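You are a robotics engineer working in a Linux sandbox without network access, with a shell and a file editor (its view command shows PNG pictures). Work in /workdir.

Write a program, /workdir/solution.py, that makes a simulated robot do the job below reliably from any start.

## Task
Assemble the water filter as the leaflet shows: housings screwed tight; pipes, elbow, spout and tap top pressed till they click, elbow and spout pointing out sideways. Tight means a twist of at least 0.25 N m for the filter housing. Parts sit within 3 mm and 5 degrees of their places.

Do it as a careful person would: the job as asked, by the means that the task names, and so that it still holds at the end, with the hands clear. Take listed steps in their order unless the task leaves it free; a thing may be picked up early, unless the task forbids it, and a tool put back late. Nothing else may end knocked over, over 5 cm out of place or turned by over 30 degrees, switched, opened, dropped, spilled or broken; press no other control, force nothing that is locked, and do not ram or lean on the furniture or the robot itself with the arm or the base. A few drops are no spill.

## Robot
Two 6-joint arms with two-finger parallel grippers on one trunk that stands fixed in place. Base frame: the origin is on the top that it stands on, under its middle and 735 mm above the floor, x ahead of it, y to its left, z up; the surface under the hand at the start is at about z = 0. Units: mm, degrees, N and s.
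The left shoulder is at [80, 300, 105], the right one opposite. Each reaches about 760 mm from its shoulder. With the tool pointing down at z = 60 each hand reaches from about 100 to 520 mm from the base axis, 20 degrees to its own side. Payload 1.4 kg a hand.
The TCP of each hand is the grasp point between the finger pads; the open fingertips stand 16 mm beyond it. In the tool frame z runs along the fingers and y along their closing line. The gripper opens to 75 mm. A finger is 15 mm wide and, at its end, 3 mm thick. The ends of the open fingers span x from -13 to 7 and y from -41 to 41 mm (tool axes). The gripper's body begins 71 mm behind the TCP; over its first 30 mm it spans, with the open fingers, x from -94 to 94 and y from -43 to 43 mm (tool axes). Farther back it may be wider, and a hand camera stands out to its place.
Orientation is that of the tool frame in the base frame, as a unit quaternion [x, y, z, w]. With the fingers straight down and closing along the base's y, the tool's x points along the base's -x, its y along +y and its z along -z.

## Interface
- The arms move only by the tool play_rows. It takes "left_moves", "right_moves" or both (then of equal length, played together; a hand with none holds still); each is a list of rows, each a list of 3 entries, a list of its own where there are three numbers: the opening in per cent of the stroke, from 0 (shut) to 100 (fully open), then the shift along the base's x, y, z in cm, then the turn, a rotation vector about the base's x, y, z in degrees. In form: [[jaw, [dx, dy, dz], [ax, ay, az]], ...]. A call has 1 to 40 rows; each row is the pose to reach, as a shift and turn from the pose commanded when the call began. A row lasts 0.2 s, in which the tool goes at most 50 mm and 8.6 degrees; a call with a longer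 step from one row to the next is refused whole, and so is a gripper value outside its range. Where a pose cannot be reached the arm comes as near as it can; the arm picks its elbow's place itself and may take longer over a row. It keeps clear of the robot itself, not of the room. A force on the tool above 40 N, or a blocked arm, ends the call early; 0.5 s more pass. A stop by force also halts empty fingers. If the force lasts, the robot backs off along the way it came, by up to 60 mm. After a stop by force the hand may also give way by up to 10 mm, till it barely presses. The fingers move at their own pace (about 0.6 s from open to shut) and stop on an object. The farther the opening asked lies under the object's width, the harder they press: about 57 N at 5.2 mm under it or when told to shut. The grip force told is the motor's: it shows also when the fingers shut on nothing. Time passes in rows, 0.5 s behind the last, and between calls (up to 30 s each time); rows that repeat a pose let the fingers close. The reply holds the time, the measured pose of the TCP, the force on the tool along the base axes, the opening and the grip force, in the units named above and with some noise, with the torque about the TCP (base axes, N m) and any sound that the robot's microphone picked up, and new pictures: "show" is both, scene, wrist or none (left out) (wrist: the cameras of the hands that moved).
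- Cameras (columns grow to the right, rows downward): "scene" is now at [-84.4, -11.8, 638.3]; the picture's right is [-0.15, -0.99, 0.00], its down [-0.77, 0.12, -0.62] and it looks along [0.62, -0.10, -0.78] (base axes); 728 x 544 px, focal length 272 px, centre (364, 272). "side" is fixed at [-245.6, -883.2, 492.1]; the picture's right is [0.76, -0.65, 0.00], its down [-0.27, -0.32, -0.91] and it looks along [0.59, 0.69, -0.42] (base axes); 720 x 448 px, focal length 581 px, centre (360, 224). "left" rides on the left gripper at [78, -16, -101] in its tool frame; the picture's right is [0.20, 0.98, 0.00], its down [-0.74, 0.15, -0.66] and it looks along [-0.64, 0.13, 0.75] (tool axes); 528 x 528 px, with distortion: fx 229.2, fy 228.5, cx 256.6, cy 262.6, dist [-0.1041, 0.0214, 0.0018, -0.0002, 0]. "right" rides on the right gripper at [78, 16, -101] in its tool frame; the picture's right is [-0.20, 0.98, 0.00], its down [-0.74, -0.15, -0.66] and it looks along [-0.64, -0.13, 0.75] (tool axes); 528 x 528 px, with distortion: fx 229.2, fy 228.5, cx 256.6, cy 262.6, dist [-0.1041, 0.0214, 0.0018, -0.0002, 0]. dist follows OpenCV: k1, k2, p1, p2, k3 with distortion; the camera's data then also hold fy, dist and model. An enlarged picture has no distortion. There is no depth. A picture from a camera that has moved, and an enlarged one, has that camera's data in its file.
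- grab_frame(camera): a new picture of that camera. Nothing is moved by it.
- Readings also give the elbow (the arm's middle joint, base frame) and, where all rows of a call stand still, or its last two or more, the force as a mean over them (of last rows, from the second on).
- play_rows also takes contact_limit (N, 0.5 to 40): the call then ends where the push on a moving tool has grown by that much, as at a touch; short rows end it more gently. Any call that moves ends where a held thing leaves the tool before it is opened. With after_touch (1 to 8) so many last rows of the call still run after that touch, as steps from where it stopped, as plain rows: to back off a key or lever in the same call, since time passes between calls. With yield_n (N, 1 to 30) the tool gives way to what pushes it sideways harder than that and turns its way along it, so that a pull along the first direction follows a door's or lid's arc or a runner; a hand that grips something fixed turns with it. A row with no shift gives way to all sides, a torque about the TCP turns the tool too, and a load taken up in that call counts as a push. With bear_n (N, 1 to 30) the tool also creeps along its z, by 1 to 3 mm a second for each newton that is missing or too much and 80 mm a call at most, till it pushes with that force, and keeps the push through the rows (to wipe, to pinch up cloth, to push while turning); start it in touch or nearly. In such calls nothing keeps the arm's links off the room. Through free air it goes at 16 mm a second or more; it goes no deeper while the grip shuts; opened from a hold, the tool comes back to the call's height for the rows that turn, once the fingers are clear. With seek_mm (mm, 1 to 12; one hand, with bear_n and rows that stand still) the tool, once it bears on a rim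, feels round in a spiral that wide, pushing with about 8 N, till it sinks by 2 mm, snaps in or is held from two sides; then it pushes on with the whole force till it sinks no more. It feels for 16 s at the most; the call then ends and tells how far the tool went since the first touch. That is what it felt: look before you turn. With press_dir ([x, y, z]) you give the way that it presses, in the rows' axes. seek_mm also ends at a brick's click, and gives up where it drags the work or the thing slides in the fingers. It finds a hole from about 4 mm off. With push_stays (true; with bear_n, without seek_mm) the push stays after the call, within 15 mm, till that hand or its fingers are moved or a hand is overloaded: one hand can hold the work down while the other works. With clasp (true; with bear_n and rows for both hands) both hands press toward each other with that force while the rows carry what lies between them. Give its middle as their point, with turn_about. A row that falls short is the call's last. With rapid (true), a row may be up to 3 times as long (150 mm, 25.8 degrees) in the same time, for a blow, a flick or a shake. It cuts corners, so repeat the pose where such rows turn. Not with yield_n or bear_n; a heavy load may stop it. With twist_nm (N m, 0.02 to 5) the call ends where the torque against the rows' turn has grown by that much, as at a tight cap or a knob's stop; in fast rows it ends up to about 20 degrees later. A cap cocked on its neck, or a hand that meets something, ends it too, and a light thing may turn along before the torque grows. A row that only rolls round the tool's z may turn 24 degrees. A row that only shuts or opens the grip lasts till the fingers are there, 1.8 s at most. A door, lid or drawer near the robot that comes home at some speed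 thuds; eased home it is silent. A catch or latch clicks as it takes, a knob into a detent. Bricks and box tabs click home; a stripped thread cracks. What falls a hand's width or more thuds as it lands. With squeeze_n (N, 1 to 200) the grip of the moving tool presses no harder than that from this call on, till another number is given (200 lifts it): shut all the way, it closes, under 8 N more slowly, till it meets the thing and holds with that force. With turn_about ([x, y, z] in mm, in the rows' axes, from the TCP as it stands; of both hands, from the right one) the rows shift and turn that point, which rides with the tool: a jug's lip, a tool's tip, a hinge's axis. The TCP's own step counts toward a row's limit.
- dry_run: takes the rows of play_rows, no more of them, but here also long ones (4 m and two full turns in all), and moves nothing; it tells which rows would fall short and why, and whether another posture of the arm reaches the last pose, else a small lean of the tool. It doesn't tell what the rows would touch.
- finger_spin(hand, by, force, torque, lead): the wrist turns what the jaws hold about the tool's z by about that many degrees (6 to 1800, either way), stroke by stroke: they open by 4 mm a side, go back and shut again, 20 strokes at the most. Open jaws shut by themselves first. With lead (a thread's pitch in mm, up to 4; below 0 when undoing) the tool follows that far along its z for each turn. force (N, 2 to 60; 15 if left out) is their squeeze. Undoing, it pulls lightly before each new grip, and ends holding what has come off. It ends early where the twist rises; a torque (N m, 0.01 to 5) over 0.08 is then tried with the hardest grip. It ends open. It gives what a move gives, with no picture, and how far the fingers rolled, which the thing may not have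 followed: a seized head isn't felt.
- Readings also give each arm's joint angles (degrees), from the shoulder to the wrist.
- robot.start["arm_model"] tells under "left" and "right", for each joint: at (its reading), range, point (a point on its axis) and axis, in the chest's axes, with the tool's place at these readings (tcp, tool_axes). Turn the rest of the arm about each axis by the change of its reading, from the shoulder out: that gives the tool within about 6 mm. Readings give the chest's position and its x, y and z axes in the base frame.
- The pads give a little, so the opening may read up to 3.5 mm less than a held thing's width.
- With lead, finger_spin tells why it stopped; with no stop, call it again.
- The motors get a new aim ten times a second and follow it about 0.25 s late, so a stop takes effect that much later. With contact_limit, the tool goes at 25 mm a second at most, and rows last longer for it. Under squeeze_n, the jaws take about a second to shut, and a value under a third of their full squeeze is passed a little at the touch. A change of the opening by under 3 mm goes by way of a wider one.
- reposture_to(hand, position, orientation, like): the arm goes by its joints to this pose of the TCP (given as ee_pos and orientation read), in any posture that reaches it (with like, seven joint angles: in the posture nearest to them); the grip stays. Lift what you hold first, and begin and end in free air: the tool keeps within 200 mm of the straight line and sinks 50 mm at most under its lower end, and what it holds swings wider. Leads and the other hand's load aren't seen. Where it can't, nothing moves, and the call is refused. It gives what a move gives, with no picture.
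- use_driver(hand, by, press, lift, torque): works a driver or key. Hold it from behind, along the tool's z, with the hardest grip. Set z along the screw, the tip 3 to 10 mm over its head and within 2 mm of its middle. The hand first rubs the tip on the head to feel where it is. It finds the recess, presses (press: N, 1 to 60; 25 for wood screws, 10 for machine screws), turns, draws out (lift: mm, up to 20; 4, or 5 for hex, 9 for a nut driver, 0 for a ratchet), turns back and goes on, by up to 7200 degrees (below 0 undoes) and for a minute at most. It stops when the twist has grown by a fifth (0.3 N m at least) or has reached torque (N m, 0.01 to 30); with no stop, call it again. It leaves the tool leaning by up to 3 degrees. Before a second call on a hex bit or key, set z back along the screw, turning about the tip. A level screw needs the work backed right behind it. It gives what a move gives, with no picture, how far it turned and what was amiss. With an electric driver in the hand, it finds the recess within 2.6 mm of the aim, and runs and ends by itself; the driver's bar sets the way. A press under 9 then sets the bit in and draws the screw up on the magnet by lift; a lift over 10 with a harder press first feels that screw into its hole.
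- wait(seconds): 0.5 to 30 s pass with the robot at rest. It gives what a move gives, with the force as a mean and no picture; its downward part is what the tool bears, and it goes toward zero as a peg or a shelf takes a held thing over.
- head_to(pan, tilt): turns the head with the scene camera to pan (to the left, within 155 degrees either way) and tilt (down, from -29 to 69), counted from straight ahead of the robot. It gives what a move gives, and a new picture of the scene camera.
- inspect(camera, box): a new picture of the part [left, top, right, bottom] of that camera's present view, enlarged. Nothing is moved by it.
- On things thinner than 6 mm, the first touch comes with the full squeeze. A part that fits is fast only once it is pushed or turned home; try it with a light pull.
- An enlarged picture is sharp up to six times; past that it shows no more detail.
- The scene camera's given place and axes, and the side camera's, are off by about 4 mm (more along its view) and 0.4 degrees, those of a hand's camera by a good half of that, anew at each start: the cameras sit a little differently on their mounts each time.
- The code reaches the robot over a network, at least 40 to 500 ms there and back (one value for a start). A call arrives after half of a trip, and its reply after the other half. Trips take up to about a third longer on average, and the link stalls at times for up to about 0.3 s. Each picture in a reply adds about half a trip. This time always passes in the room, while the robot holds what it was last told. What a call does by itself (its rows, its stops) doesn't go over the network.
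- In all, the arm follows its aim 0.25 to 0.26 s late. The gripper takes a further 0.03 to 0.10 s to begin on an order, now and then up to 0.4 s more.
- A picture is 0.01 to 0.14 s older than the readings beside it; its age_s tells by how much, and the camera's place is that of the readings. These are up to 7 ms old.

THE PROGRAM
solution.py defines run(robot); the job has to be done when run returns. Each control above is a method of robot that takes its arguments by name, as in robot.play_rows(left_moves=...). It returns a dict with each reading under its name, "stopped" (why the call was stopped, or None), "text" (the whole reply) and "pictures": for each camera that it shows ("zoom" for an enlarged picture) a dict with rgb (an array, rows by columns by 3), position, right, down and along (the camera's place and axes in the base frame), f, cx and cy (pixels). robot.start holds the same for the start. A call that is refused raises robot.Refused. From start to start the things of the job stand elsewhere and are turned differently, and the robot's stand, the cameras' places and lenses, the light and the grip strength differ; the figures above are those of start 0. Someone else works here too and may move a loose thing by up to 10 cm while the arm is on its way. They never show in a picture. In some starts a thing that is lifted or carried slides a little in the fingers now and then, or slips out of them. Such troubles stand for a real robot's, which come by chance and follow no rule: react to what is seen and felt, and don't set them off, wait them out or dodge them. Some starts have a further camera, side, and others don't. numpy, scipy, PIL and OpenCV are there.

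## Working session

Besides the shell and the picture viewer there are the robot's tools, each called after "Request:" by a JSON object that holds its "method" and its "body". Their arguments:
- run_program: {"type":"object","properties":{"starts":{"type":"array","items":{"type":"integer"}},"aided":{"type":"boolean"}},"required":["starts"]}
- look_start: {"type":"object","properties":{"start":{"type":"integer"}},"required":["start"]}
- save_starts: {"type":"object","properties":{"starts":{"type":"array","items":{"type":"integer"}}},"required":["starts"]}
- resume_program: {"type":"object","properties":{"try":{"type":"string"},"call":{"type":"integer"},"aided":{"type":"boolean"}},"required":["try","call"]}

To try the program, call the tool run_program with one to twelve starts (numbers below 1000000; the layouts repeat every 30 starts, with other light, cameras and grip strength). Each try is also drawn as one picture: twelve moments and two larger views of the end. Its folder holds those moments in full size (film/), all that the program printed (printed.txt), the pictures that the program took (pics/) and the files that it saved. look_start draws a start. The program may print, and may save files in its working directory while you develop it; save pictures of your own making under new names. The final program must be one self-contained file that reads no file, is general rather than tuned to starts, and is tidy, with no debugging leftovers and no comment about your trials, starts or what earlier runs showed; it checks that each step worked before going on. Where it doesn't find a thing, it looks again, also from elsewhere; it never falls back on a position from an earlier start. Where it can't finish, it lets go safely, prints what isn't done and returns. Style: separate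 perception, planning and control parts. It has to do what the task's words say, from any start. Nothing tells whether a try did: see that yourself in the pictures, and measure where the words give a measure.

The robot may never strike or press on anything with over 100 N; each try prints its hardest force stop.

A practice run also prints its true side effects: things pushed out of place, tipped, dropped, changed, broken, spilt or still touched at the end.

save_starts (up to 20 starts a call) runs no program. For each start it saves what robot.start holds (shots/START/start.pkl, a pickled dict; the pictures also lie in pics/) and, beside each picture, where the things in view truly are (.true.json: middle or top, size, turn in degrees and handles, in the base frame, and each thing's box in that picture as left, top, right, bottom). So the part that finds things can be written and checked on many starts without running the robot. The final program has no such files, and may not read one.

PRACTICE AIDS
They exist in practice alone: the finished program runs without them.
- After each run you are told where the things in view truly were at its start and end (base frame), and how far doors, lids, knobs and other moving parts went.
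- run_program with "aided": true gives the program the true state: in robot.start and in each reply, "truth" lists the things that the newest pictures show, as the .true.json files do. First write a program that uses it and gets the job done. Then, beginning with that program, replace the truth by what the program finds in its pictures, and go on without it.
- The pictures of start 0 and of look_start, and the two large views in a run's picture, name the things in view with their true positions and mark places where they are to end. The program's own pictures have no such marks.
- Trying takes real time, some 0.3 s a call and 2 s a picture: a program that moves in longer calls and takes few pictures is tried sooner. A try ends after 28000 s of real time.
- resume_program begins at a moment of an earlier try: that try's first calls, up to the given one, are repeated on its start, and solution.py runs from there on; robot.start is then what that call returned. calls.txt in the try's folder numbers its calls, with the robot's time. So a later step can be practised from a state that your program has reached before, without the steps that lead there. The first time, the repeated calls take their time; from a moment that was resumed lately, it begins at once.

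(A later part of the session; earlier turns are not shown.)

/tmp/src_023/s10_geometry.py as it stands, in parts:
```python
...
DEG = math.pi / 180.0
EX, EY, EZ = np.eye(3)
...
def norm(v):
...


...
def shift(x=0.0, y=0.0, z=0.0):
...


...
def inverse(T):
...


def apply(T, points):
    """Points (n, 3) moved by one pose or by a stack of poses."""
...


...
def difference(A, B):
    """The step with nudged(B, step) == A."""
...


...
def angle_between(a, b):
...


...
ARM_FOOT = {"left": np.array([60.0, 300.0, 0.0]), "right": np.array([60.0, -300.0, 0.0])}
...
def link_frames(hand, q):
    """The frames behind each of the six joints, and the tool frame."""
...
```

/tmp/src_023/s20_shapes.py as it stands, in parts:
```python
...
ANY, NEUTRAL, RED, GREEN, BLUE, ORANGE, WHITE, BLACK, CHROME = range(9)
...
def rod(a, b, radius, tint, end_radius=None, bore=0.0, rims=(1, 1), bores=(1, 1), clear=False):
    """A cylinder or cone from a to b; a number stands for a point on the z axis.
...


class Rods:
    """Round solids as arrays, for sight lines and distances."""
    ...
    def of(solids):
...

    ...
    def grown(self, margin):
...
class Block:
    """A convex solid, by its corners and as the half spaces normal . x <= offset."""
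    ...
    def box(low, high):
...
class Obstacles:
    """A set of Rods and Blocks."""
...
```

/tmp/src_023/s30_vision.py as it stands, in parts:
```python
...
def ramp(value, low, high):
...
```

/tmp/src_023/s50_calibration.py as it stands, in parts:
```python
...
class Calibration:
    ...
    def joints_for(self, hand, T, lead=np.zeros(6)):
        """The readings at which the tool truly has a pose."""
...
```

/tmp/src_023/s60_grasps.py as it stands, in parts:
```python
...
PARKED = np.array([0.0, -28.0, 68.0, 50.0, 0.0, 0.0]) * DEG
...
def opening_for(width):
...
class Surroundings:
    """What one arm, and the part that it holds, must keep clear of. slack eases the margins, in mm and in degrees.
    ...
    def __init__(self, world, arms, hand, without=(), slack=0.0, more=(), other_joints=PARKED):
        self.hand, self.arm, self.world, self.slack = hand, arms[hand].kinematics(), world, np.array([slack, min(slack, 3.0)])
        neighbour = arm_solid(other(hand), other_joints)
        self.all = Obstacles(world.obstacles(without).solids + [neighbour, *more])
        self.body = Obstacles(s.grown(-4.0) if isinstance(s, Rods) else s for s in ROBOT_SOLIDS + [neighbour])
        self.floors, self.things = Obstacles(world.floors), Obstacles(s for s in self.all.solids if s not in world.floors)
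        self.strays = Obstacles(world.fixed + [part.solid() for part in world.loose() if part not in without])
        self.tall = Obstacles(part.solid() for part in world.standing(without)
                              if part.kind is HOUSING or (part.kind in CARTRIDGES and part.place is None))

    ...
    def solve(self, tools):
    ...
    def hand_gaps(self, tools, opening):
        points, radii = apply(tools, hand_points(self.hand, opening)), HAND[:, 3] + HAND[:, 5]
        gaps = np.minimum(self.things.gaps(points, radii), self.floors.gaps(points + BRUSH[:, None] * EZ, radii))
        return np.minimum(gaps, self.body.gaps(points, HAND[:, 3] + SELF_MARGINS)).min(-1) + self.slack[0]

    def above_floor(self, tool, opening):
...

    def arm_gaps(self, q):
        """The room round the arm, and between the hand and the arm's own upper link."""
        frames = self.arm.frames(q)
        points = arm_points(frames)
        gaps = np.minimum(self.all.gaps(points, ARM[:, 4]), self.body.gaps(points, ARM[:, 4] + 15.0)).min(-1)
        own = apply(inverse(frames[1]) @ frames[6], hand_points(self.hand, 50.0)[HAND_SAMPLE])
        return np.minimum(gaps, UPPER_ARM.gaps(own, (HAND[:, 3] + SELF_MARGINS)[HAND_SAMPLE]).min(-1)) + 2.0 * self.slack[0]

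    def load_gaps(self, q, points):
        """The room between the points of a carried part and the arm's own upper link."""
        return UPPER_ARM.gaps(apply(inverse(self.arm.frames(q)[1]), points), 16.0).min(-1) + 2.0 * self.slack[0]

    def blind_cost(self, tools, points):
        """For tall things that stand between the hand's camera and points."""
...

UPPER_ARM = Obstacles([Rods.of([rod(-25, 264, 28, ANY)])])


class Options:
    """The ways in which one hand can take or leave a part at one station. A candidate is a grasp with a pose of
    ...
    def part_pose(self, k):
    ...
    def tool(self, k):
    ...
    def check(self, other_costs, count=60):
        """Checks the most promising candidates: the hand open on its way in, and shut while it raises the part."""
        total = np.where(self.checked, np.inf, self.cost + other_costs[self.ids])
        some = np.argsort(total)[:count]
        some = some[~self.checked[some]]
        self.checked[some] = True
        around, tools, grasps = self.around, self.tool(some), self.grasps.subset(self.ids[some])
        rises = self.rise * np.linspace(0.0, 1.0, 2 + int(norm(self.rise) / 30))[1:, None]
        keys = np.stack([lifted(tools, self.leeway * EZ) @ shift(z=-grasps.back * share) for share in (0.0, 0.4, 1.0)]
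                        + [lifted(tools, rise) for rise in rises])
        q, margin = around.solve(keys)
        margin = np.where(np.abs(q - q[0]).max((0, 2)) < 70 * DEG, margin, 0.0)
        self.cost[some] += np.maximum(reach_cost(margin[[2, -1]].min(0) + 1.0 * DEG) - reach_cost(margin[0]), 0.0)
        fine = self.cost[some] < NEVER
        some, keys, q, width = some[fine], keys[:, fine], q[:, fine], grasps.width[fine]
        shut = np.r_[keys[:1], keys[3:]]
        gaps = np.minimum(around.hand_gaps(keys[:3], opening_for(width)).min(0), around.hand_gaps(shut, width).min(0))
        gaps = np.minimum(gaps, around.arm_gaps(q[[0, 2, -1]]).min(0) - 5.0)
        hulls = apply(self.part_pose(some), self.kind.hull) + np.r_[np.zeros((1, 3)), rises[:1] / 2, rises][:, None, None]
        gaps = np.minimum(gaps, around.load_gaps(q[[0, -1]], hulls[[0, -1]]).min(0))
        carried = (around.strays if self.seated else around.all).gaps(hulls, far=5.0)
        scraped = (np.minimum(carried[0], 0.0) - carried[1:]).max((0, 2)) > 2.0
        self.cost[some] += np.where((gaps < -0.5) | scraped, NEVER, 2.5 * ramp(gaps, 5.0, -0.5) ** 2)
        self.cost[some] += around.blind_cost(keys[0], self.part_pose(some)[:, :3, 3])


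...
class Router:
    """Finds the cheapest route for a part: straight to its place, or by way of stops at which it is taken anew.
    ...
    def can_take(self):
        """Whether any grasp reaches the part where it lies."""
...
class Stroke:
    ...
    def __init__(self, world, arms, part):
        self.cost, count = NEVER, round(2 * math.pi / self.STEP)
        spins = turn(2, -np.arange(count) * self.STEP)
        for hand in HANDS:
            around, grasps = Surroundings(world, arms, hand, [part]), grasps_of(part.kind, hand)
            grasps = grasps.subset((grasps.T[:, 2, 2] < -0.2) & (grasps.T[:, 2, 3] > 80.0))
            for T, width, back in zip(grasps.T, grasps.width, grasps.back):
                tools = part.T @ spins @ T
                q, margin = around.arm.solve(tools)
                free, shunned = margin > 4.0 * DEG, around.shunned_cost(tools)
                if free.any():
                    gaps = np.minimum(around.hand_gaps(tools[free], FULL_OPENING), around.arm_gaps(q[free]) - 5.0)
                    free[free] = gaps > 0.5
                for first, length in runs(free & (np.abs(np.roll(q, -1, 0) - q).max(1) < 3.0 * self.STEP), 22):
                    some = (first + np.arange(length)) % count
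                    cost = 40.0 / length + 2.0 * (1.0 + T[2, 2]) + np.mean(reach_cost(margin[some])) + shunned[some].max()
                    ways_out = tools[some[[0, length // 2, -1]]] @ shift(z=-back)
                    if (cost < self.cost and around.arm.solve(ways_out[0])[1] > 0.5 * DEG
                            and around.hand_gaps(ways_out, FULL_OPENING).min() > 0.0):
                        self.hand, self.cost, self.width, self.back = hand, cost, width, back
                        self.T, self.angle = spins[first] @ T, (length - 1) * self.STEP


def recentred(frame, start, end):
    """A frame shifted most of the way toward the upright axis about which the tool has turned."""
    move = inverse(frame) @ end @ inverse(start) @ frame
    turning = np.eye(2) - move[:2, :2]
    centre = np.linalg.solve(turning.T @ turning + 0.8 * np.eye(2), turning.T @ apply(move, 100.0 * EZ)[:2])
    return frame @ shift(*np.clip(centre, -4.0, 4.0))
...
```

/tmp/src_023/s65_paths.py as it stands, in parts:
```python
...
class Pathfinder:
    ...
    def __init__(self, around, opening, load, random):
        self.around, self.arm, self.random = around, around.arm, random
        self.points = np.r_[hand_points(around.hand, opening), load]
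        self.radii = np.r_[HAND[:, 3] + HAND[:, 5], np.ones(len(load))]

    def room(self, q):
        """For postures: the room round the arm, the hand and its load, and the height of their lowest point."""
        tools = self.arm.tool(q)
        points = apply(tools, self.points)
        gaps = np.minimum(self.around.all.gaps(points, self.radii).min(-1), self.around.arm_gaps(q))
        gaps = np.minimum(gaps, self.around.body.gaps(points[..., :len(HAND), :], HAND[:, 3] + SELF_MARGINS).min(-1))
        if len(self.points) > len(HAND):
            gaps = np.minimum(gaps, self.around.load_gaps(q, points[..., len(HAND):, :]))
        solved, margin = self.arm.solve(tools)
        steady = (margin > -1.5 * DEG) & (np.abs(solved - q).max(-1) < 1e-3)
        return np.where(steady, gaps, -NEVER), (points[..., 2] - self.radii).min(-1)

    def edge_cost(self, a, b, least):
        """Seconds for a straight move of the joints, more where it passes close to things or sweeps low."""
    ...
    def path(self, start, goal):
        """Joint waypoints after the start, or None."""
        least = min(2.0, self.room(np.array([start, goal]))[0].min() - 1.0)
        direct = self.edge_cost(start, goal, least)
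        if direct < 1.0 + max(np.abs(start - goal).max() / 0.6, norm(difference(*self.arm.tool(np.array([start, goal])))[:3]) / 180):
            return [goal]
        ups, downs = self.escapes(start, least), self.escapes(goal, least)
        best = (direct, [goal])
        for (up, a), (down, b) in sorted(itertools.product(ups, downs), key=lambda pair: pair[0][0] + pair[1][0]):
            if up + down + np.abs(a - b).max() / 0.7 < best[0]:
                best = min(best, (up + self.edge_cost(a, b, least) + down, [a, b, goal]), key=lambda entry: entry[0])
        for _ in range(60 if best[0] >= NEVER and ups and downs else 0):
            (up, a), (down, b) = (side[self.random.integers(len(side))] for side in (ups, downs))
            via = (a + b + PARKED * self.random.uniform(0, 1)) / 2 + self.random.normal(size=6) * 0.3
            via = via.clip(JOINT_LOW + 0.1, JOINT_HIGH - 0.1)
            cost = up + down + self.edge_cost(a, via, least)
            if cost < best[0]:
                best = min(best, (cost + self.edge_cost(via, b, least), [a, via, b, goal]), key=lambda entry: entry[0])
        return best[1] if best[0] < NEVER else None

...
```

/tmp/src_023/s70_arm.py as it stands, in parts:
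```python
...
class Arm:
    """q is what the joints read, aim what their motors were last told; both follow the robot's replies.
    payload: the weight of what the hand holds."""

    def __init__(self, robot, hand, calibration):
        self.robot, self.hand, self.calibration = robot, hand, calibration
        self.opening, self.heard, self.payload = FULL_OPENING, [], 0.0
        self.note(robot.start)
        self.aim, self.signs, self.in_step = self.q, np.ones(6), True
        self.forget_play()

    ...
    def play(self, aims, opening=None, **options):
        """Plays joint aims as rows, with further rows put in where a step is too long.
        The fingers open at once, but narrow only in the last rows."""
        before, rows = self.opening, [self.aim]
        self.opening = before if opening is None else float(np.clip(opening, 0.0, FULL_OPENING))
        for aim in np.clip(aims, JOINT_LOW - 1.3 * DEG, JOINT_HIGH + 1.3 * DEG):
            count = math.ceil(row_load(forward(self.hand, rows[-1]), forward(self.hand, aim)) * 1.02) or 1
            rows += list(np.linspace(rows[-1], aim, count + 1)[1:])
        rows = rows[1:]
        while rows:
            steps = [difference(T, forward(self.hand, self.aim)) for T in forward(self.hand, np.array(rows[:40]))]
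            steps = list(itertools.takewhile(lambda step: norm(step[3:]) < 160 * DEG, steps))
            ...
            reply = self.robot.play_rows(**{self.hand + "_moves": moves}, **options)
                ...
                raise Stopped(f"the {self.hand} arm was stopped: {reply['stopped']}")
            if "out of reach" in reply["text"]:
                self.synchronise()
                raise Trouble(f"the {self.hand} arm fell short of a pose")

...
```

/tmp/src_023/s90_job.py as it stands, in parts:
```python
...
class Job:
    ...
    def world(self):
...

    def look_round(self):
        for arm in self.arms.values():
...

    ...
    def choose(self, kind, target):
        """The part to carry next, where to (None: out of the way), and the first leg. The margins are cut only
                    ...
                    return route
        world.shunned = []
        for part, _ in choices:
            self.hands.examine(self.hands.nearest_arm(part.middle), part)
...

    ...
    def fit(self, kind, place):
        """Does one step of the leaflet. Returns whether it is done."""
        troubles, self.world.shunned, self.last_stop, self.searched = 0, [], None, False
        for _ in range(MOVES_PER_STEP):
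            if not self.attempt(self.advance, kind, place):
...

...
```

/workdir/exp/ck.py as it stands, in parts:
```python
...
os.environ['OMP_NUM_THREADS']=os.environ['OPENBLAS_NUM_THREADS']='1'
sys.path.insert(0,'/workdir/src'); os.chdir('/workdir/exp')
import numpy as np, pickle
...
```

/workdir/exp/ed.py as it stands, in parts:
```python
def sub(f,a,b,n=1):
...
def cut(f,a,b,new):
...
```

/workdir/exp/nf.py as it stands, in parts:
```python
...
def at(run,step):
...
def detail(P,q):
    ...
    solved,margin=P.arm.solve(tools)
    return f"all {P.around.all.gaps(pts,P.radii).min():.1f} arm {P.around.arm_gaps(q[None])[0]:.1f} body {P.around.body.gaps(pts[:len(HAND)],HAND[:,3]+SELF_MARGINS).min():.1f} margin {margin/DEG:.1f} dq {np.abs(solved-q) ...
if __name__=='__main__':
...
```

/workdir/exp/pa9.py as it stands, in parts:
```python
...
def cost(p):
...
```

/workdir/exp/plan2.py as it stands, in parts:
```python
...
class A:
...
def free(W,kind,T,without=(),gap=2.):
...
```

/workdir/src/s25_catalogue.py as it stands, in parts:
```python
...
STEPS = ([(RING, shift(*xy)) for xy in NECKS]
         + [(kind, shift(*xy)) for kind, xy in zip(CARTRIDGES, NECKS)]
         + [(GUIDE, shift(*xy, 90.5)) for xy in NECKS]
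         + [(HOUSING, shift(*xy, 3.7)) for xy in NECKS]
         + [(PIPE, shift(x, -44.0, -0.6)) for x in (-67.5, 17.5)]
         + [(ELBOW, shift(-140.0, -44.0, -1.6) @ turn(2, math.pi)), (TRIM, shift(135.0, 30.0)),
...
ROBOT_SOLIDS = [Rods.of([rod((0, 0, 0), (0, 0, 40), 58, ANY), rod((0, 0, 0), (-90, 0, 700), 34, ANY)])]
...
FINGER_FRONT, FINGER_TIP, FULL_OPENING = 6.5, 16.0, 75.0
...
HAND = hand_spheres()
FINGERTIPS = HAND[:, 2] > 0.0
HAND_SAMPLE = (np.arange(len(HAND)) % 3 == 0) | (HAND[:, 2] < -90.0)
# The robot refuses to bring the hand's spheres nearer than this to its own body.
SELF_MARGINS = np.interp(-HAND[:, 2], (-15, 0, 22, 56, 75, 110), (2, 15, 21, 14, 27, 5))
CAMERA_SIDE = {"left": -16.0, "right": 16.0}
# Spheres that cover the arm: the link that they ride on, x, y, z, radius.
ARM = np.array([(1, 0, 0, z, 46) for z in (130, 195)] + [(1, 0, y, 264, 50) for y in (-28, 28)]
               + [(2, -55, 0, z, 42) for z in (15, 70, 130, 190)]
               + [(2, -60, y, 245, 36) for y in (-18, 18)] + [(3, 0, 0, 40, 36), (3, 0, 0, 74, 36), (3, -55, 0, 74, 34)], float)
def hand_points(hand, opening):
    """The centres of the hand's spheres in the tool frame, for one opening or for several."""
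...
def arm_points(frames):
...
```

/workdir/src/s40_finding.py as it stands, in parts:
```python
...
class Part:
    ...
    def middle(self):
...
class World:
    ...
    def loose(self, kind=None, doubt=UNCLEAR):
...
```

```bash
cd /workdir; cp -r src /tmp/src_024; cat > /tmp/e1.py <<'EOF'
import sys; sys.path.insert(0,'/workdir/exp')
from ed import *
f='s25_catalogue.py'
cut(f,'HAND_SAMPLE = ','CAMERA_SIDE = ','''# The robot refuses to bring the hand's spheres nearer than these margins to its trunk, its feet and the hand's upper arm.
SELF_MARGINS = np.where((HAND[:, 2] < -100.0) & (HAND[:, 0] > -30.0), 8.0,
                        np.interp(-HAND[:, 2], (0, 22, 56, 75, 110), (15, 23, 15, 27, 0)))
KEEP_OUT = ([Rods.of([rod((0, 0, 0), (0, 0, 104), 55, ANY), rod((0, 0, 0), (-90, 0, 700), 18, ANY)])]
            + [Block.box(foot + (-38, -98, -5), foot + (35, 98, 45)) for foot in ARM_FOOT.values()])
UPPER_ARM = Obstacles([Rods.of([rod(-16, 264, 29, ANY), rod(-16, 34, 39, ANY)])])
''')
f='s60_grasps.py'
sub(f,'''        self.body = Obstacles(s.grown(-4.0) if isinstance(s, Rods) else s for s in ROBOT_SOLIDS + [neighbour])
''','''        self.body, self.wariness = Obstacles(KEEP_OUT + [neighbour.grown(-8.0)]), arms[hand].wariness
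''')
sub(f,'''        return np.minimum(gaps, self.body.gaps(points, HAND[:, 3] + SELF_MARGINS)).min(-1) + self.slack[0]
''','''        return gaps.min(-1) + self.slack[0]
''')
cut(f,'    def arm_gaps(self, q):','    def load_gaps','''    def arm_gaps(self, q):
        return self.all.gaps(arm_points(self.arm.frames(q)), ARM[:, 4]).min(-1) + 2.0 * self.slack[0]

    def self_gaps(self, q, opening):
        """How far the arm stays from where the robot refuses to bring it, which goes by the joints' readings."""
        frames = link_frames(self.hand, q)
        points, radii = apply(frames[6], hand_points(self.hand, opening)), HAND[:, 3] + SELF_MARGINS
        gaps = np.minimum(self.body.gaps(points, radii), UPPER_ARM.gaps(apply(inverse(frames[1]), points), radii)).min(-1)
        return np.minimum(gaps, self.body.gaps(arm_points(frames), ARM[:, 4] + 6.0).min(-1)) + self.slack[0] - self.wariness

''')
sub(f,'''UPPER_ARM = Obstacles([Rods.of([rod(-25, 264, 28, ANY)])])


''','')
sub(f,'''        gaps = np.minimum(gaps, around.arm_gaps(q[[0, 2, -1]]).min(0) - 5.0)
''','''        own = around.self_gaps(q[[0, 2, -1]], opening_for(width)).min(0)
        gaps = np.min([gaps, own, around.arm_gaps(q[[0, 2, -1]]).min(0) - 5.0], 0)
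''')
sub(f,'''        self.cost[some] += around.blind_cost(keys[0], self.part_pose(some)[:, :3, 3])
''','''        self.cost[some] += around.blind_cost(keys[0], self.part_pose(some)[:, :3, 3]) + 2.5 * ramp(own, 10.0, 0.0)
''')
sub(f,'''                    free[free] = gaps > 0.5
''','''                    free[free] = (gaps > 0.5) & (around.self_gaps(q[free], FULL_OPENING) > 0.5)
''')
sub(f,'''                    if (cost < self.cost and around.arm.solve(ways_out[0])[1] > 0.5 * DEG
                            and around.hand_gaps(ways_out, FULL_OPENING).min() > 0.0):
''','''                    if cost < self.cost and self.are_free(around, ways_out):
''')
sub(f,'''                        self.T, self.angle = spins[first] @ T, (length - 1) * self.STEP
''','''                        self.T, self.angle = spins[first] @ T, (length - 1) * self.STEP

    @staticmethod
    def are_free(around, ways_out):
        q, margin = around.arm.solve(ways_out)
        return (margin[0] > 0.5 * DEG and around.self_gaps(q[0], FULL_OPENING) > 0.0
                and around.hand_gaps(ways_out, FULL_OPENING).min() > 0.0)
''')
f='s65_paths.py'
sub(f,'''        self.around, self.arm, self.random = around, around.arm, random
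''','''        self.around, self.arm, self.random, self.opening, self.leniency = around, around.arm, random, opening, 0.0
''')
sub(f,'''        gaps = np.minimum(gaps, self.around.body.gaps(points[..., :len(HAND), :], HAND[:, 3] + SELF_MARGINS).min(-1))
''','''        gaps = np.minimum(gaps, self.around.self_gaps(q, self.opening) + self.leniency)
''')
sub(f,'''        """Joint waypoints after the start, or None."""
        least = min(2.0, self.room(np.array([start, goal]))[0].min() - 1.0)
        direct = self.edge_cost(start, goal, least)
        if direct < 1.0 + max(np.abs(start - goal).max() / 0.6, norm(difference(*self.arm.tool(np.array([start, goal])))[:3]) / 180):
''','''        """Joint waypoints after the start, or None. The way may be as tight as its ends are."""
        ends = np.array([start, goal])
        self.leniency = max(0.0, 3.0 - self.around.self_gaps(ends, self.opening).min())
        least = min(2.0, self.room(ends)[0].min() - 1.0)
        direct = self.edge_cost(start, goal, least)
        if direct < 1.0 + max(np.abs(start - goal).max() / 0.6, norm(difference(*self.arm.tool(ends))[:3]) / 180):
''')
f='s70_arm.py'
sub(f,'''    payload: the weight of what the hand holds."""''','''    payload: the weight of what the hand holds. wariness: how much farther than usual it keeps from the robot's body."""''')
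sub(f,'''        self.opening, self.heard, self.payload = FULL_OPENING, [], 0.0
''','''        self.opening, self.heard, self.payload, self.wariness = FULL_OPENING, [], 0.0, 0.0
''')
sub(f,'''            if "out of reach" in reply["text"]:
''','''            if "out of reach" in reply["text"]:
                self.wariness = min(self.wariness + 3.0 * ("would meet" in reply["text"]), 12.0)
''')
f='s90_job.py'
sub(f,'''        world.shunned = []
        for part, _ in choices:''','''        self.forget_mishaps()
        for part, _ in choices:''')
sub(f,'''        troubles, self.world.shunned, self.last_stop, self.searched = 0, [], None, False
''','''        troubles, self.last_stop, self.searched = 0, None, False
        self.forget_mishaps()
''')
sub(f,'''    def look_round(self):''','''    def forget_mishaps(self):
        self.world.shunned = []
        for arm in self.arms.values():
            arm.wariness = 0.0

    def look_round(self):''')
EOF
python3 /tmp/e1.py; cat exp/ed.py; head -30 exp/ck.py; grep -n "class A" -A8 exp/plan*.py | head -30; grep -h "would meet" runs/02*/log.txt | sed 's/.*(row [0-9]*: //' | cut -d';' -f1 | sort | uniq -c
```

```text
def sub(f,a,b,n=1):
    f='/workdir/src/'+f if not f.startswith('/') else f
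    s=open(f).read(); assert s.count(a)>=1,(f,a); open(f,'w').write(s.replace(a,b) if n==0 else s.replace(a,b,n))
def cut(f,a,b,new):
    f='/workdir/src/'+f if not f.startswith('/') else f
    s=open(f).read(); i=s.index(a); j=s.index(b,i) if b else len(s); open(f,'w').write(s[:i]+new+s[j:])
import os,sys
os.environ['OMP_NUM_THREADS']=os.environ['OPENBLAS_NUM_THREADS']='1'
sys.path.insert(0,'/workdir/src'); os.chdir('/workdir/exp')
import numpy as np, pickle
np.set_printoptions(precision=1,suppress=True,linewidth=170)
import s90_job as J
from s90_job import *
import devlog
def load(path):
    g=vars(J); names=devlog._named(g)
    names.update({k:v for k,v in g.items() if isinstance(v,type)})
    class R: Refused=RuntimeError
    names['robot']=R(); names['none']={}
    class U(pickle.Unpickler):
        def persistent_load(s,k): return names[k]
        def find_class(s,m,n): return g[n] if n in g and isinstance(g[n],type) and 'numpy' not in m and 'scipy' not in m else super().find_class(m,n)
    job=U(open('/workdir/runs/'+path,'rb')).load(); W=job.world
    if not hasattr(W,'holders'):
        W.holders=W.board
        for p in W.parts: p.doubt=int(p.doubtful); p.misses=0
    return job
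def route(R):
    leg=R.best()
    if leg is None: return 'NONE take=%s'%R.can_take()
    tables={(way,hand):np.array([stop[way][hand].by_grasp() for stop in R.stops]).reshape(-1,len(g)) for way in (0,1) for hand,g in R.grasps.items()}
    legs,cost=R.cheapest(tables); out=[f'{cost:.1f}']
    for hand,grasp,take,leave,_,_ in legs:
        d=lambda o:(lambda k:f"tilt{angle_between(o.tool(k)[:3,2],-EZ)/DEG:.0f} c{o.cost[k]:.1f} at{o.part_pose(k)[:3,3].round()} up{o.part_pose(k)[2,:3].round(1)}{'S' if o.seated else ''}")(o.best_for(grasp))
        g=R.grasps[hand]
        out.append(f"  {hand} w{g.width[grasp]:.0f} gc{g.cost[grasp]:.1f} z{g.T[grasp][:3,2].round(1)}: {d(take[0]) if take[0] is not None else ''} > {d(leave[0])}")
exp/plan1.py:4:class A:
exp/plan1.py-5-    def __init__(s,h): s.hand,s.q=h,PARKED
exp/plan1.py-6-    def kinematics(s): return Kinematics(s.hand,np.eye(4),np.zeros(6))
exp/plan1.py-7-def world(s):
exp/plan1.py-8-    board,B,parts=pickle.load(open(f'/workdir/exp/world{s}.pkl','rb')); W=World(board); W.parts=[Part(K[n],T) for n,T in parts]; W.set_base(B); return W
exp/plan1.py-9-if __name__=='__main__':
exp/plan1.py-10-  arms={h:A(h) for h in HANDS}
exp/plan1.py-11-  for s in map(int,sys.argv[1:]):
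exp/plan1.py-12-    W=world(s); out=[]; t00=time.time()
--
exp/plan2.py:4:class A:
exp/plan2.py-5-    def __init__(s,h): s.hand,s.q=h,PARKED
exp/plan2.py-6-    def kinematics(s): return Kinematics(s.hand,np.eye(4),np.zeros(6))
exp/plan2.py-7-def world(s):
exp/plan2.py-8-    board,B,parts=pickle.load(open(f'/workdir/exp/world{s}.pkl','rb')); W=World(board); W.parts=[Part(K[n],T) for n,T in parts]; W.set_base(B); return W
exp/plan2.py-9-def on_floor(W,kind,R,xy):
exp/plan2.py-10-    T=set_on_floor(kind,pose(R[:3,:3])@pose(position=-kind.shape.middle)); m=np.r_[xy,0.]
exp/plan2.py-11-    return lifted(T,np.r_[xy,W.floor(m)])
exp/plan2.py-12-def free(W,kind,T,without=(),gap=2.):
      6 the arm would meet the other arm
     38 the arm would meet the robot's body
```

```bash
cd /workdir/exp; sed -i 's/^class A:$/class A:\n    wariness=0.0/' plan1.py plan2.py; sed -i 's/^import devlog$/import devlog\nArm.wariness=0.0/' ck.py; sed -i 's/ body {P.around.body.gaps(pts\[:len(HAND)\],HAND\[:,3\]+SELF_MARGINS).min():.1f}/ self {P.around.self_gaps(q[None],P.opening)[0]:.1f}/' nf.py
cat > sc2.py <<'EOF'
from tb import *
import time
for run in ('023_start66','022_start36'):
    job=at(run,8); W=job.world; kind,place=STEPS[8]
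    for a in job.arms.values(): a.q=PARKED
    part=W.loose(kind)[0]; print(run,part.middle,part.T[2,:3]); job.last_stop=None; job.find=lambda k:None
    for w in (0,3,6,9,12):
        job.arms['left'].wariness=w; t=time.time()
        try: p,goal,leg=job.choose(kind,W.base@place)
        except Exception as e: print(w,'none',type(e)); continue
        arm=job.arms[leg.hand]; arm.wariness=0; A=Surroundings(W,job.arms,leg.hand)
        G=leg.source@leg.T
        print(w,p.kind.name,leg.hand,round(leg.cost,1),'slack',leg.slack,'tilt',round(angle_between(G[:3,2],-EZ)/DEG),'z',G[:3,2].round(2),'back',leg.back,[A.self_gaps(arm.joints_for(T),opening_for(leg.width)).round(1) for T in (G,G@shift(z=-leg.back))],round(time.time()-t,1))
EOF
python3 sc2.py & python3 plan6.py 8,3,0 0 30; wait
```

```text
023_start66 [137.2 361.   12. ] [0. 0. 1.]
0 top guide left 10.4 slack 0.0 tilt 30 z [-0.5  0.1 -0.9] back 27.0 [np.float64(-3.1), np.float64(5.2)] 0.3
3 housing left 7.9 slack 0.0 tilt 21 z [ 0.2  0.3 -0.9] back 45.0 [np.float64(25.0), np.float64(25.0)] 1.2
6 housing left 7.9 slack 0.0 tilt 21 z [ 0.2  0.3 -0.9] back 45.0 [np.float64(25.0), np.float64(25.0)] 1.7
9 none <class 'AttributeError'>
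12 none <class 'AttributeError'>
022_start36 [125.9 360.8  12.7] [-0. -0.  1.]
0 top guide left 7.2 slack 2.0 tilt 31 z [-0.5  0.  -0.9] back 27.0 [np.float64(-3.1), np.float64(5.6)] 0.6
3 housing left 7.9 slack 0.0 tilt 21 z [ 0.2  0.3 -0.9] back 45.0 [np.float64(25.0), np.float64(25.0)] 1.1
6 housing left 7.9 slack 0.0 tilt 21 z [ 0.2  0.3 -0.9] back 45.0 [np.float64(25.0), np.float64(25.0)] 2.0
9 none <class 'AttributeError'>
12 none <class 'AttributeError'>
8 top guide bad 0 of 30 legs [ 0 14 12  4] slack 0 30s
  25 base [348. 197.] yaw -90  Xtake [126. 276.  50.] up[0. 0. 1.] yb196 4s
3 white sediment cartridge bad 1 of 30 legs [ 1 28  1] slack 0 12s
0 seal ring bad 0 of 30 legs [ 0 30] slack 0 62s
```

```bash
cd /workdir/exp; cat > sc3.py <<'EOF'
from tb import *
import glob,re
seen={}
for d in sorted(glob.glob('/workdir/runs/02[0-3]_start*'))+sorted(glob.glob('/workdir/runs/01[89]_start*'))[::-1]:
    run=d.split('/')[-1]; L=int(run.split('start')[1])%30
    if L in seen: continue
    try: job=at(run,0)
    except Exception as e: continue
    seen[L]=run; W=job.world
    for a in job.arms.values(): a.q=PARKED
    out=[]
    for p in W.loose():
        if min(norm((p.middle-f)[:2]) for f in list(ARM_FOOT.values())+[np.zeros(3)])<190:
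            s=next((s for s in (0.,2.,4.) if Router(W,job.arms,p,None,slack=s).can_take()),None)
            s2=None if s is not None else next((s for s in (0.,2.,4.) if Router(W,job.arms,p,None,slack=s,ignoring=W.loose()).can_take()),'NO')
            out.append(f"{p.kind.name.split()[-1]}{p.middle[:2].round().astype(int).tolist()}:{s}"+(f'/{s2}' if s is None else ''))
    print(L,run,' '.join(out),flush=True)
print(sorted(set(range(30))-set(seen)))
EOF
python3 sc3.py
```

```text
20 021_start20 housing[155, -21]:0.0 guide[170, 191]:0.0
21 021_start21 cartridge[164, -252]:0.0
22 021_start22 pipe[188, -222]:0.0 cartridge[152, 337]:0.0 guide[161, -19]:0.0
23 021_start23 cartridge[196, 424]:0.0 pipe[194, -256]:0.0
24 021_start24 elbow[217, -372]:0.0 guide[187, 419]:0.0 guide[184, 354]:0.0
25 021_start25 pipe[172, -375]:0.0 ring[163, -296]:0.0 guide[192, 301]:0.0
26 021_start26 cartridge[244, 344]:0.0 pipe[201, -195]:0.0 spout[170, -78]:0.0 ring[153, 71]:0.0
27 021_start27 top[209, -350]:0.0 guide[208, 389]:0.0 pipe[211, -268]:0.0
28 021_start28 cartridge[195, 201]:0.0
29 021_start29 pipe[178, -438]:0.0 guide[188, 178]:0.0 guide[197, 243]:0.0 housing[118, 9]:0.0
11 021_start41 housing[179, 345]:0.0 pipe[200, -289]:0.0 guide[241, 249]:0.0
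17 021_start47 pipe[183, -249]:0.0 cartridge[200, 253]:0.0 guide[172, 152]:0.0
2 022_start32 housing[192, 331]:0.0 cartridge[157, 408]:0.0
4 022_start34 cartridge[152, 177]:0.0 top[185, -334]:0.0 cartridge[191, 321]:0.0
5 022_start35 pipe[174, 49]:0.0 spout[183, 171]:0.0 guide[187, 302]:0.0
6 022_start36 ring[217, -277]:0.0 ring[217, -362]:0.0 cartridge[132, 200]:0.0 guide[126, 361]:2.0
8 022_start38 cartridge[225, 252]:0.0 pipe[199, -413]:0.0 ring[164, -173]:0.0
9 022_start39 cartridge[151, 376]:0.0 guide[232, 267]:0.0
0 023_start30 housing[175, 13]:0.0 cartridge[166, 180]:0.0 pipe[177, -422]:0.0 pipe[177, -313]:0.0 guide[198, 298]:0.0 guide[230, 379]:0.0
1 023_start31 pipe[195, 170]:0.0 guide[226, 320]:0.0 guide[180, 216]:0.0
3 023_start33 housing[172, 9]:0.0 pipe[186, -308]:0.0 cartridge[156, 201]:0.0
7 023_start37 guide[191, 358]:0.0 ring[143, -362]:0.0
10 023_start40 cartridge[178, 391]:0.0 cartridge[218, 224]:0.0
12 023_start42 top[188, -400]:0.0 guide[234, 226]:0.0 guide[208, 350]:0.0
13 023_start43 elbow[195, -409]:0.0 pipe[205, -193]:0.0 cartridge[165, -1]:0.0 guide[230, 377]:0.0 guide[202, 254]:0.0
14 023_start44 housing[183, 49]:0.0 elbow[185, -240]:0.0 cartridge[184, 281]:0.0 spout[160, -389]:0.0 guide[201, 202]:0.0
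15 023_start45 ring[173, -269]:0.0
19 019_start19 cartridge[163, 51]:0.0 pipe[206, -182]:0.0 pipe[170, -336]:0.0 guide[197, 328]:0.0
18 019_start18 housing[176, 362]:0.0 cartridge[201, 227]:0.0 pipe[184, -243]:0.0 pipe[180, -373]:0.0
16 019_start16 housing[131, 78]:0.0 pipe[193, -357]:0.0 cartridge[160, 319]:0.0 cartridge[172, 256]:0.0 ring[181, -226]:0.0
[]
```

```bash
cd /workdir; grep -n "STEP 9\|STEP 1[012]\|wound\|twist\|stroke\|TROUBLE" runs/023_start69/log.txt | sed -n 1,200p | cut -c1-170 | grep -v "False axis" | head -60
```

```text
146: TROUBLE the left arm fell short of a pose [call 145 t 342 cpu 40 mem 320]
246:STEP 9 housing [call 228 t 484 cpu 47 mem 320]
272:  stroke left 1.90 157.50 tilt 15.00 z 91.83
318:   twist 0.30 [-0.49 -0.22 0.09] [-0.03 0.01 -0.08] [-0.02 0.06 0.26] 54.70
319:   twist 0.45 [0.35 0.11 0.01] [0.06 0.13 -0.16] [-0.14 0.06 0.53] 54.70
320:   twist 0.60 [-0.08 0.01 0.01] [-0.04 -0.02 -0.35] [-0.23 0.18 0.50] 54.70
321:  wound 1088.44 True axis [-12.2 0.83 -0.28] [call 305 t 661 cpu 51 mem 320]
327:STEP 10 housing [call 310 t 677 cpu 51 mem 320]
351:  stroke left 1.90 157.50 tilt 15.00 z 91.83
397:   twist 0.30 [-0.12 -0.15 -0.00] [-0.07 0.10 -0.12] [-0.07 -0.02 0.23] 54.60
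398:   twist 0.45 [-0.09 -0.03 0.00] [-0.02 -0.02 -0.23] [-0.29 -0.07 0.43] 54.60
399:   twist 0.60 [0.32 -0.05 0.10] [-0.13 -0.07 -0.19] [0.01 0.05 0.53] 54.60
400:  wound 1087.16 True axis [-4.96 1.33 -0.13] [call 388 t 864 cpu 55 mem 320]
402:STEP 11 housing [call 393 t 875 cpu 55 mem 320]
434:  stroke left 2.18 142.50 tilt 15.00 z 91.83
485:   twist 0.30 [0.43 0.14 0.01] [-0.01 -0.01 0.02] [-0.17 -0.02 0.33] 54.30
486:   twist 0.45 [-0.04 -0.07 0.00] [0.10 0.03 -0.37] [-0.09 -0.12 0.39] 54.30
487:   twist 0.60 [-0.16 -0.72 -0.01] [-0.08 0.15 -0.80] [0.00 0.04 0.45] 54.30
488:  wound 1094.75 True axis [2.10 -6.11 0.06] [call 481 t 1078 cpu 60 mem 320]
493:STEP 12 link pipe [call 486 t 1090 cpu 61 mem 320]
```

```bash
cd /workdir; awk '/STEP 9 /,/STEP 10 /' runs/023_start45/log.txt | grep "wound\|twist\|stroke\|TROUBLE\|turn" | cut -c1-150 | (head -14; echo ...; tail -16); grep -H "wound.*True" runs/023_start*/log.txt | awk '{print $1,$3}' | tr '\n' ' '; grep -n "snap.*pop\|come loose" runs/023_start*/log.txt | cut -c1-200
```

```text
  stroke left 7.20 45.00 tilt 75.00 z 112.17
   turn 41.68 lag 0.32 [-0.24 -0.26 0.12] 54.90
  wound 41.68 False axis [0.59 -0.07 0.00] [call 338 t 660 cpu 58 mem 324]
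   twist 0.30 [0.31 1.15 0.46] [0.15 0.08 -0.32] [-0.28 -0.32 0.15] 54.60
   twist 0.45 [-0.68 -1.19 0.48] [0.10 0.07 -1.36] [-0.15 -0.06 0.17] 54.60
   twist 0.60 [0.58 0.95 -0.46] [0.03 0.01 -1.30] [-0.16 -0.10 0.16] 54.60
  wound 63.23 True axis [0.27 -0.05 0.00] [call 347 t 672 cpu 58 mem 324]
   twist 0.30 [-0.14 -0.76 0.02] [-0.01 -0.01 -0.68] [-0.13 -0.22 0.12] 55.20
   twist 0.45 [-0.74 -1.39 0.20] [0.11 0.07 -1.36] [-0.17 -0.15 0.17] 55.20
   twist 0.60 [0.50 1.05 -0.03] [0.04 0.01 -1.29] [-0.14 0.11 0.16] 55.20
  wound 84.41 True axis [0.06 -0.01 0.00] [call 356 t 684 cpu 58 mem 324]
   twist 0.30 [-0.52 -0.86 0.14] [0.06 -0.03 -0.78] [0.04 0.01 0.18] 55.20
   twist 0.45 [-0.35 -0.99 0.01] [0.15 0.14 -1.17] [-0.14 -0.15 0.18] 54.90
   twist 0.60 [0.16 0.36 -0.24] [-0.00 0.05 -1.65] [-0.16 -0.22 0.16] 54.90
...
   turn 43.91 lag 1.09 [-0.28 -0.11 0.19] 55.10
  wound 1015.82 False axis [0.65 -0.76 -0.00] [call 690 t 1118 cpu 61 mem 324]
   twist 0.30 [-0.72 -2.02 0.63] [-0.10 0.01 -0.60] [-0.06 -0.07 0.15] 54.70
   twist 0.45 [-0.84 -1.34 0.11] [0.10 0.11 -0.90] [-0.13 -0.09 0.12] 54.70
   twist 0.60 [0.67 1.22 -0.06] [0.03 -0.04 -0.79] [-0.12 0.15 0.15] 54.70
  wound 1023.46 True axis [0.51 -0.72 -0.00] [call 699 t 1129 cpu 61 mem 324]
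   twist 0.30 [0.24 0.49 0.05] [0.13 0.17 -1.13] [-0.25 -0.34 0.17] 55.00
   twist 0.45 [-0.55 -0.97 0.34] [0.02 -0.00 -1.41] [-0.13 -0.13 0.09] 55.00
   twist 0.60 [-0.68 -1.56 -0.34] [-0.08 0.10 -1.66] [-0.31 -0.13 0.10] 55.00
   turn 44.24 lag 0.76 [-0.15 -0.06 0.11] 55.00
  wound 1067.70 False axis [0.85 -0.97 -0.00] [call 709 t 1142 cpu 62 mem 324]
   turn 12.50 lag 1.50 [0.21 0.18 0.39] 55.00
   twist 0.30 [0.83 1.20 0.34] [0.07 0.32 0.06] [-0.03 -0.07 0.19] 55.00
   twist 0.45 [-0.52 -0.64 -0.22] [0.20 0.18 -1.15] [-0.10 -0.21 0.23] 55.00
   twist 0.60 [-0.02 -0.43 0.11] [-0.06 0.08 -0.94] [0.14 0.15 0.26] 55.00
  wound 1082.14 True axis [0.88 -0.94 -0.00] [call 717 t 1154 cpu 62 mem 324]
runs/023_start30/log.txt: 1088.69 runs/023_start30/log.txt: 1087.47 runs/023_start30/log.txt: 1087.89 runs/023_start31/log.txt: 1088.66 runs/023_start31/log.txt: 1087.06 runs/023_start31/log.txt: 1088.84 runs/023_start33/log.txt: 1088.39 runs/023_start33/log.txt: 1089.00 runs/023_start33/log.txt: 1089.79 runs/023_start37/log.txt: 1089.33 runs/023_start37/log.txt: 1087.73 runs/023_start37/log.txt: 1084.70 runs/023_start40/log.txt: 1088.05 runs/023_start40/log.txt: 1085.04 runs/023_start40/log.txt: 1084.98 runs/023_start42/log.txt: 1087.25 runs/023_start42/log.txt: 1085.39 runs/023_start42/log.txt: 1089.17 runs/023_start43/log.txt: 1088.98 runs/023_start43/log.txt: 1085.10 runs/023_start43/log.txt: 1085.60 runs/023_start44/log.txt: 1086.87 runs/023_start44/log.txt: 1085.52 runs/023_start44/log.txt: 1089.92 runs/023_start45/log.txt: 63.23 runs/023_start45/log.txt: 84.41 runs/023_start45/log.txt: 148.13 runs/023_start45/log.txt: 216.74 runs/023_start45/log.txt: 236.59 runs/023_start45/log.txt: 256.07 runs/023_start45/log.txt: 283.53 runs/023_start45/log.txt: 303.85 runs/023_start45/log.txt: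 324.27 runs/023_start45/log.txt: 343.45 runs/023_start45/log.txt: 368.07 runs/023_start45/log.txt: 430.47 runs/023_start45/log.txt: 491.42 runs/023_start45/log.txt: 511.24 runs/023_start45/log.txt: 530.66 runs/023_start45/log.txt: 550.25 runs/023_start45/log.txt: 569.63 runs/023_start45/log.txt: 593.05 runs/023_start45/log.txt: 620.07 runs/023_start45/log.txt: 644.20 runs/023_start45/log.txt: 658.94 runs/023_start45/log.txt: 679.72 runs/023_start45/log.txt: 700.06 runs/023_start45/log.txt: 718.14 runs/023_start45/log.txt: 736.48 runs/023_start45/log.txt: 805.60 runs/023_start45/log.txt: 822.59 runs/023_start45/log.txt: 842.23 runs/023_start45/log.txt: 909.14 runs/023_start45/log.txt: 931.72 runs/023_start45/log.txt: 951.86 runs/023_start45/log.txt: 971.91 runs/023_start45/log.txt: 1023.46 runs/023_start45/log.txt: 1082.14 runs/023_start45/log.txt: 96.12 runs/023_start45/log.txt: 288.60 runs/023_start45/log.txt: 578.84 runs/023_start45/log.txt: 1090.48 runs/023_start45/log.txt: 1085.73 runs/023_start66/log.txt: 1088.58 runs/023_start66/log.txt: 1086.90 runs/023_start66/log.txt: 1088.84 runs/023_start69/log.txt: 1088.44 runs/023_start69/log.txt: 1087.16 runs/023_start69/log.txt: 1094.75 runs/023_start87/log.txt: 1087.21 runs/023_start87/log.txt: 1083.96 runs/023_start87/log.txt: 1085.97 runs/023_start31/log.txt:636: TROUBLE the link pipe has come loose again [call 670 t 1349 cpu 134 mem 470]
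runs/023_start44/log.txt:550: TROUBLE the link pipe has come loose again [call 534 t 1105 cpu 68 mem 320]
```

```bash
cd /workdir; ls runs/023_start45; grep -h "stroke" runs/0[12]*/log.txt | awk '{print $6}' | sort -n | uniq -c; grep -il "crack" runs/*/log.txt runs/*/calls.txt runs/*/printed.txt 2>/dev/null | head
```

```text
calls.txt
ck
dbg
film
film.png
log.txt
pics
printed.txt
solution.py
     82 15.00
     90 30.00
     12 45.00
     14 60.00
      8 75.00
```

```bash
cd /workdir; python3 - <<'EOF'
import glob,re
out=[]
for f in sorted(glob.glob('runs/0[12]*/log.txt')):
    L=open(f).read().split('\n'); tilt=None
    for i,l in enumerate(L):
        if l.startswith('  stroke'): tilt=l.split()[5]
        if l.startswith('  wound') and 'True' in l and float(l.split()[1])>1060:
            tw=[x for x in L[i-4:i] if 'twist' in x]
            vals=[re.findall(r'-?\d+\.\d+',x) for x in tw]
            out.append((float(tilt),f.split('/')[1],l.split()[1],[(v[6],v[9]) for v in vals if len(v)>9]))
for o in sorted(out):
    if o[0]>=45: print(o)
import numpy as np
print(np.percentile([float(o[2]) for o in out if o[0]<45],[0,5,25,50,75,95,100]))
EOF
```

```text
(45.0, '015_start15', '1090.61', [('-0.34', '0.38'), ('-0.15', '0.46'), ('-0.21', '0.50')])
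(45.0, '015_start4', '1082.42', [('-0.18', '0.18'), ('-0.48', '0.30'), ('-0.89', '0.42')])
(45.0, '015_start4', '1083.76', [('0.01', '0.33'), ('-0.50', '0.43'), ('-0.46', '0.39')])
(45.0, '019_start12', '1080.39', [('-0.21', '0.19'), ('-0.37', '0.31'), ('-0.92', '0.53')])
(45.0, '019_start12', '1089.64', [('-0.11', '0.38'), ('-0.38', '0.35'), ('-0.29', '0.58')])
(45.0, '019_start14', '1080.78', [('-0.01', '0.32'), ('-0.50', '0.36'), ('-0.41', '0.44')])
(45.0, '019_start15', '1081.95', [('-0.41', '0.34'), ('-0.59', '0.28'), ('-0.21', '0.32')])
(45.0, '021_start20', '1086.48', [('-0.04', '0.21'), ('-0.10', '0.40'), ('-0.25', '0.50')])
(45.0, '021_start29', '1082.71', [('0.03', '0.30'), ('-0.37', '0.39'), ('-0.53', '0.45')])
(45.0, '023_start45', '1090.48', [('-0.17', '0.26'), ('-0.08', '0.62'), ('-0.40', '0.57')])
(75.0, '015_start0', '1082.60', [('-0.09', '0.25'), ('-0.14', '0.32'), ('-0.33', '0.38')])
(75.0, '015_start15', '1084.38', [('-0.34', '0.25'), ('-0.17', '0.34'), ('-0.45', '0.33')])
(75.0, '023_start45', '1082.14', [('0.06', '0.19'), ('-1.15', '0.23'), ('-0.94', '0.26')])
[1081.09   1082.4575 1085.4225 1087.08   1088.39   1090.525  1094.75  ]
```

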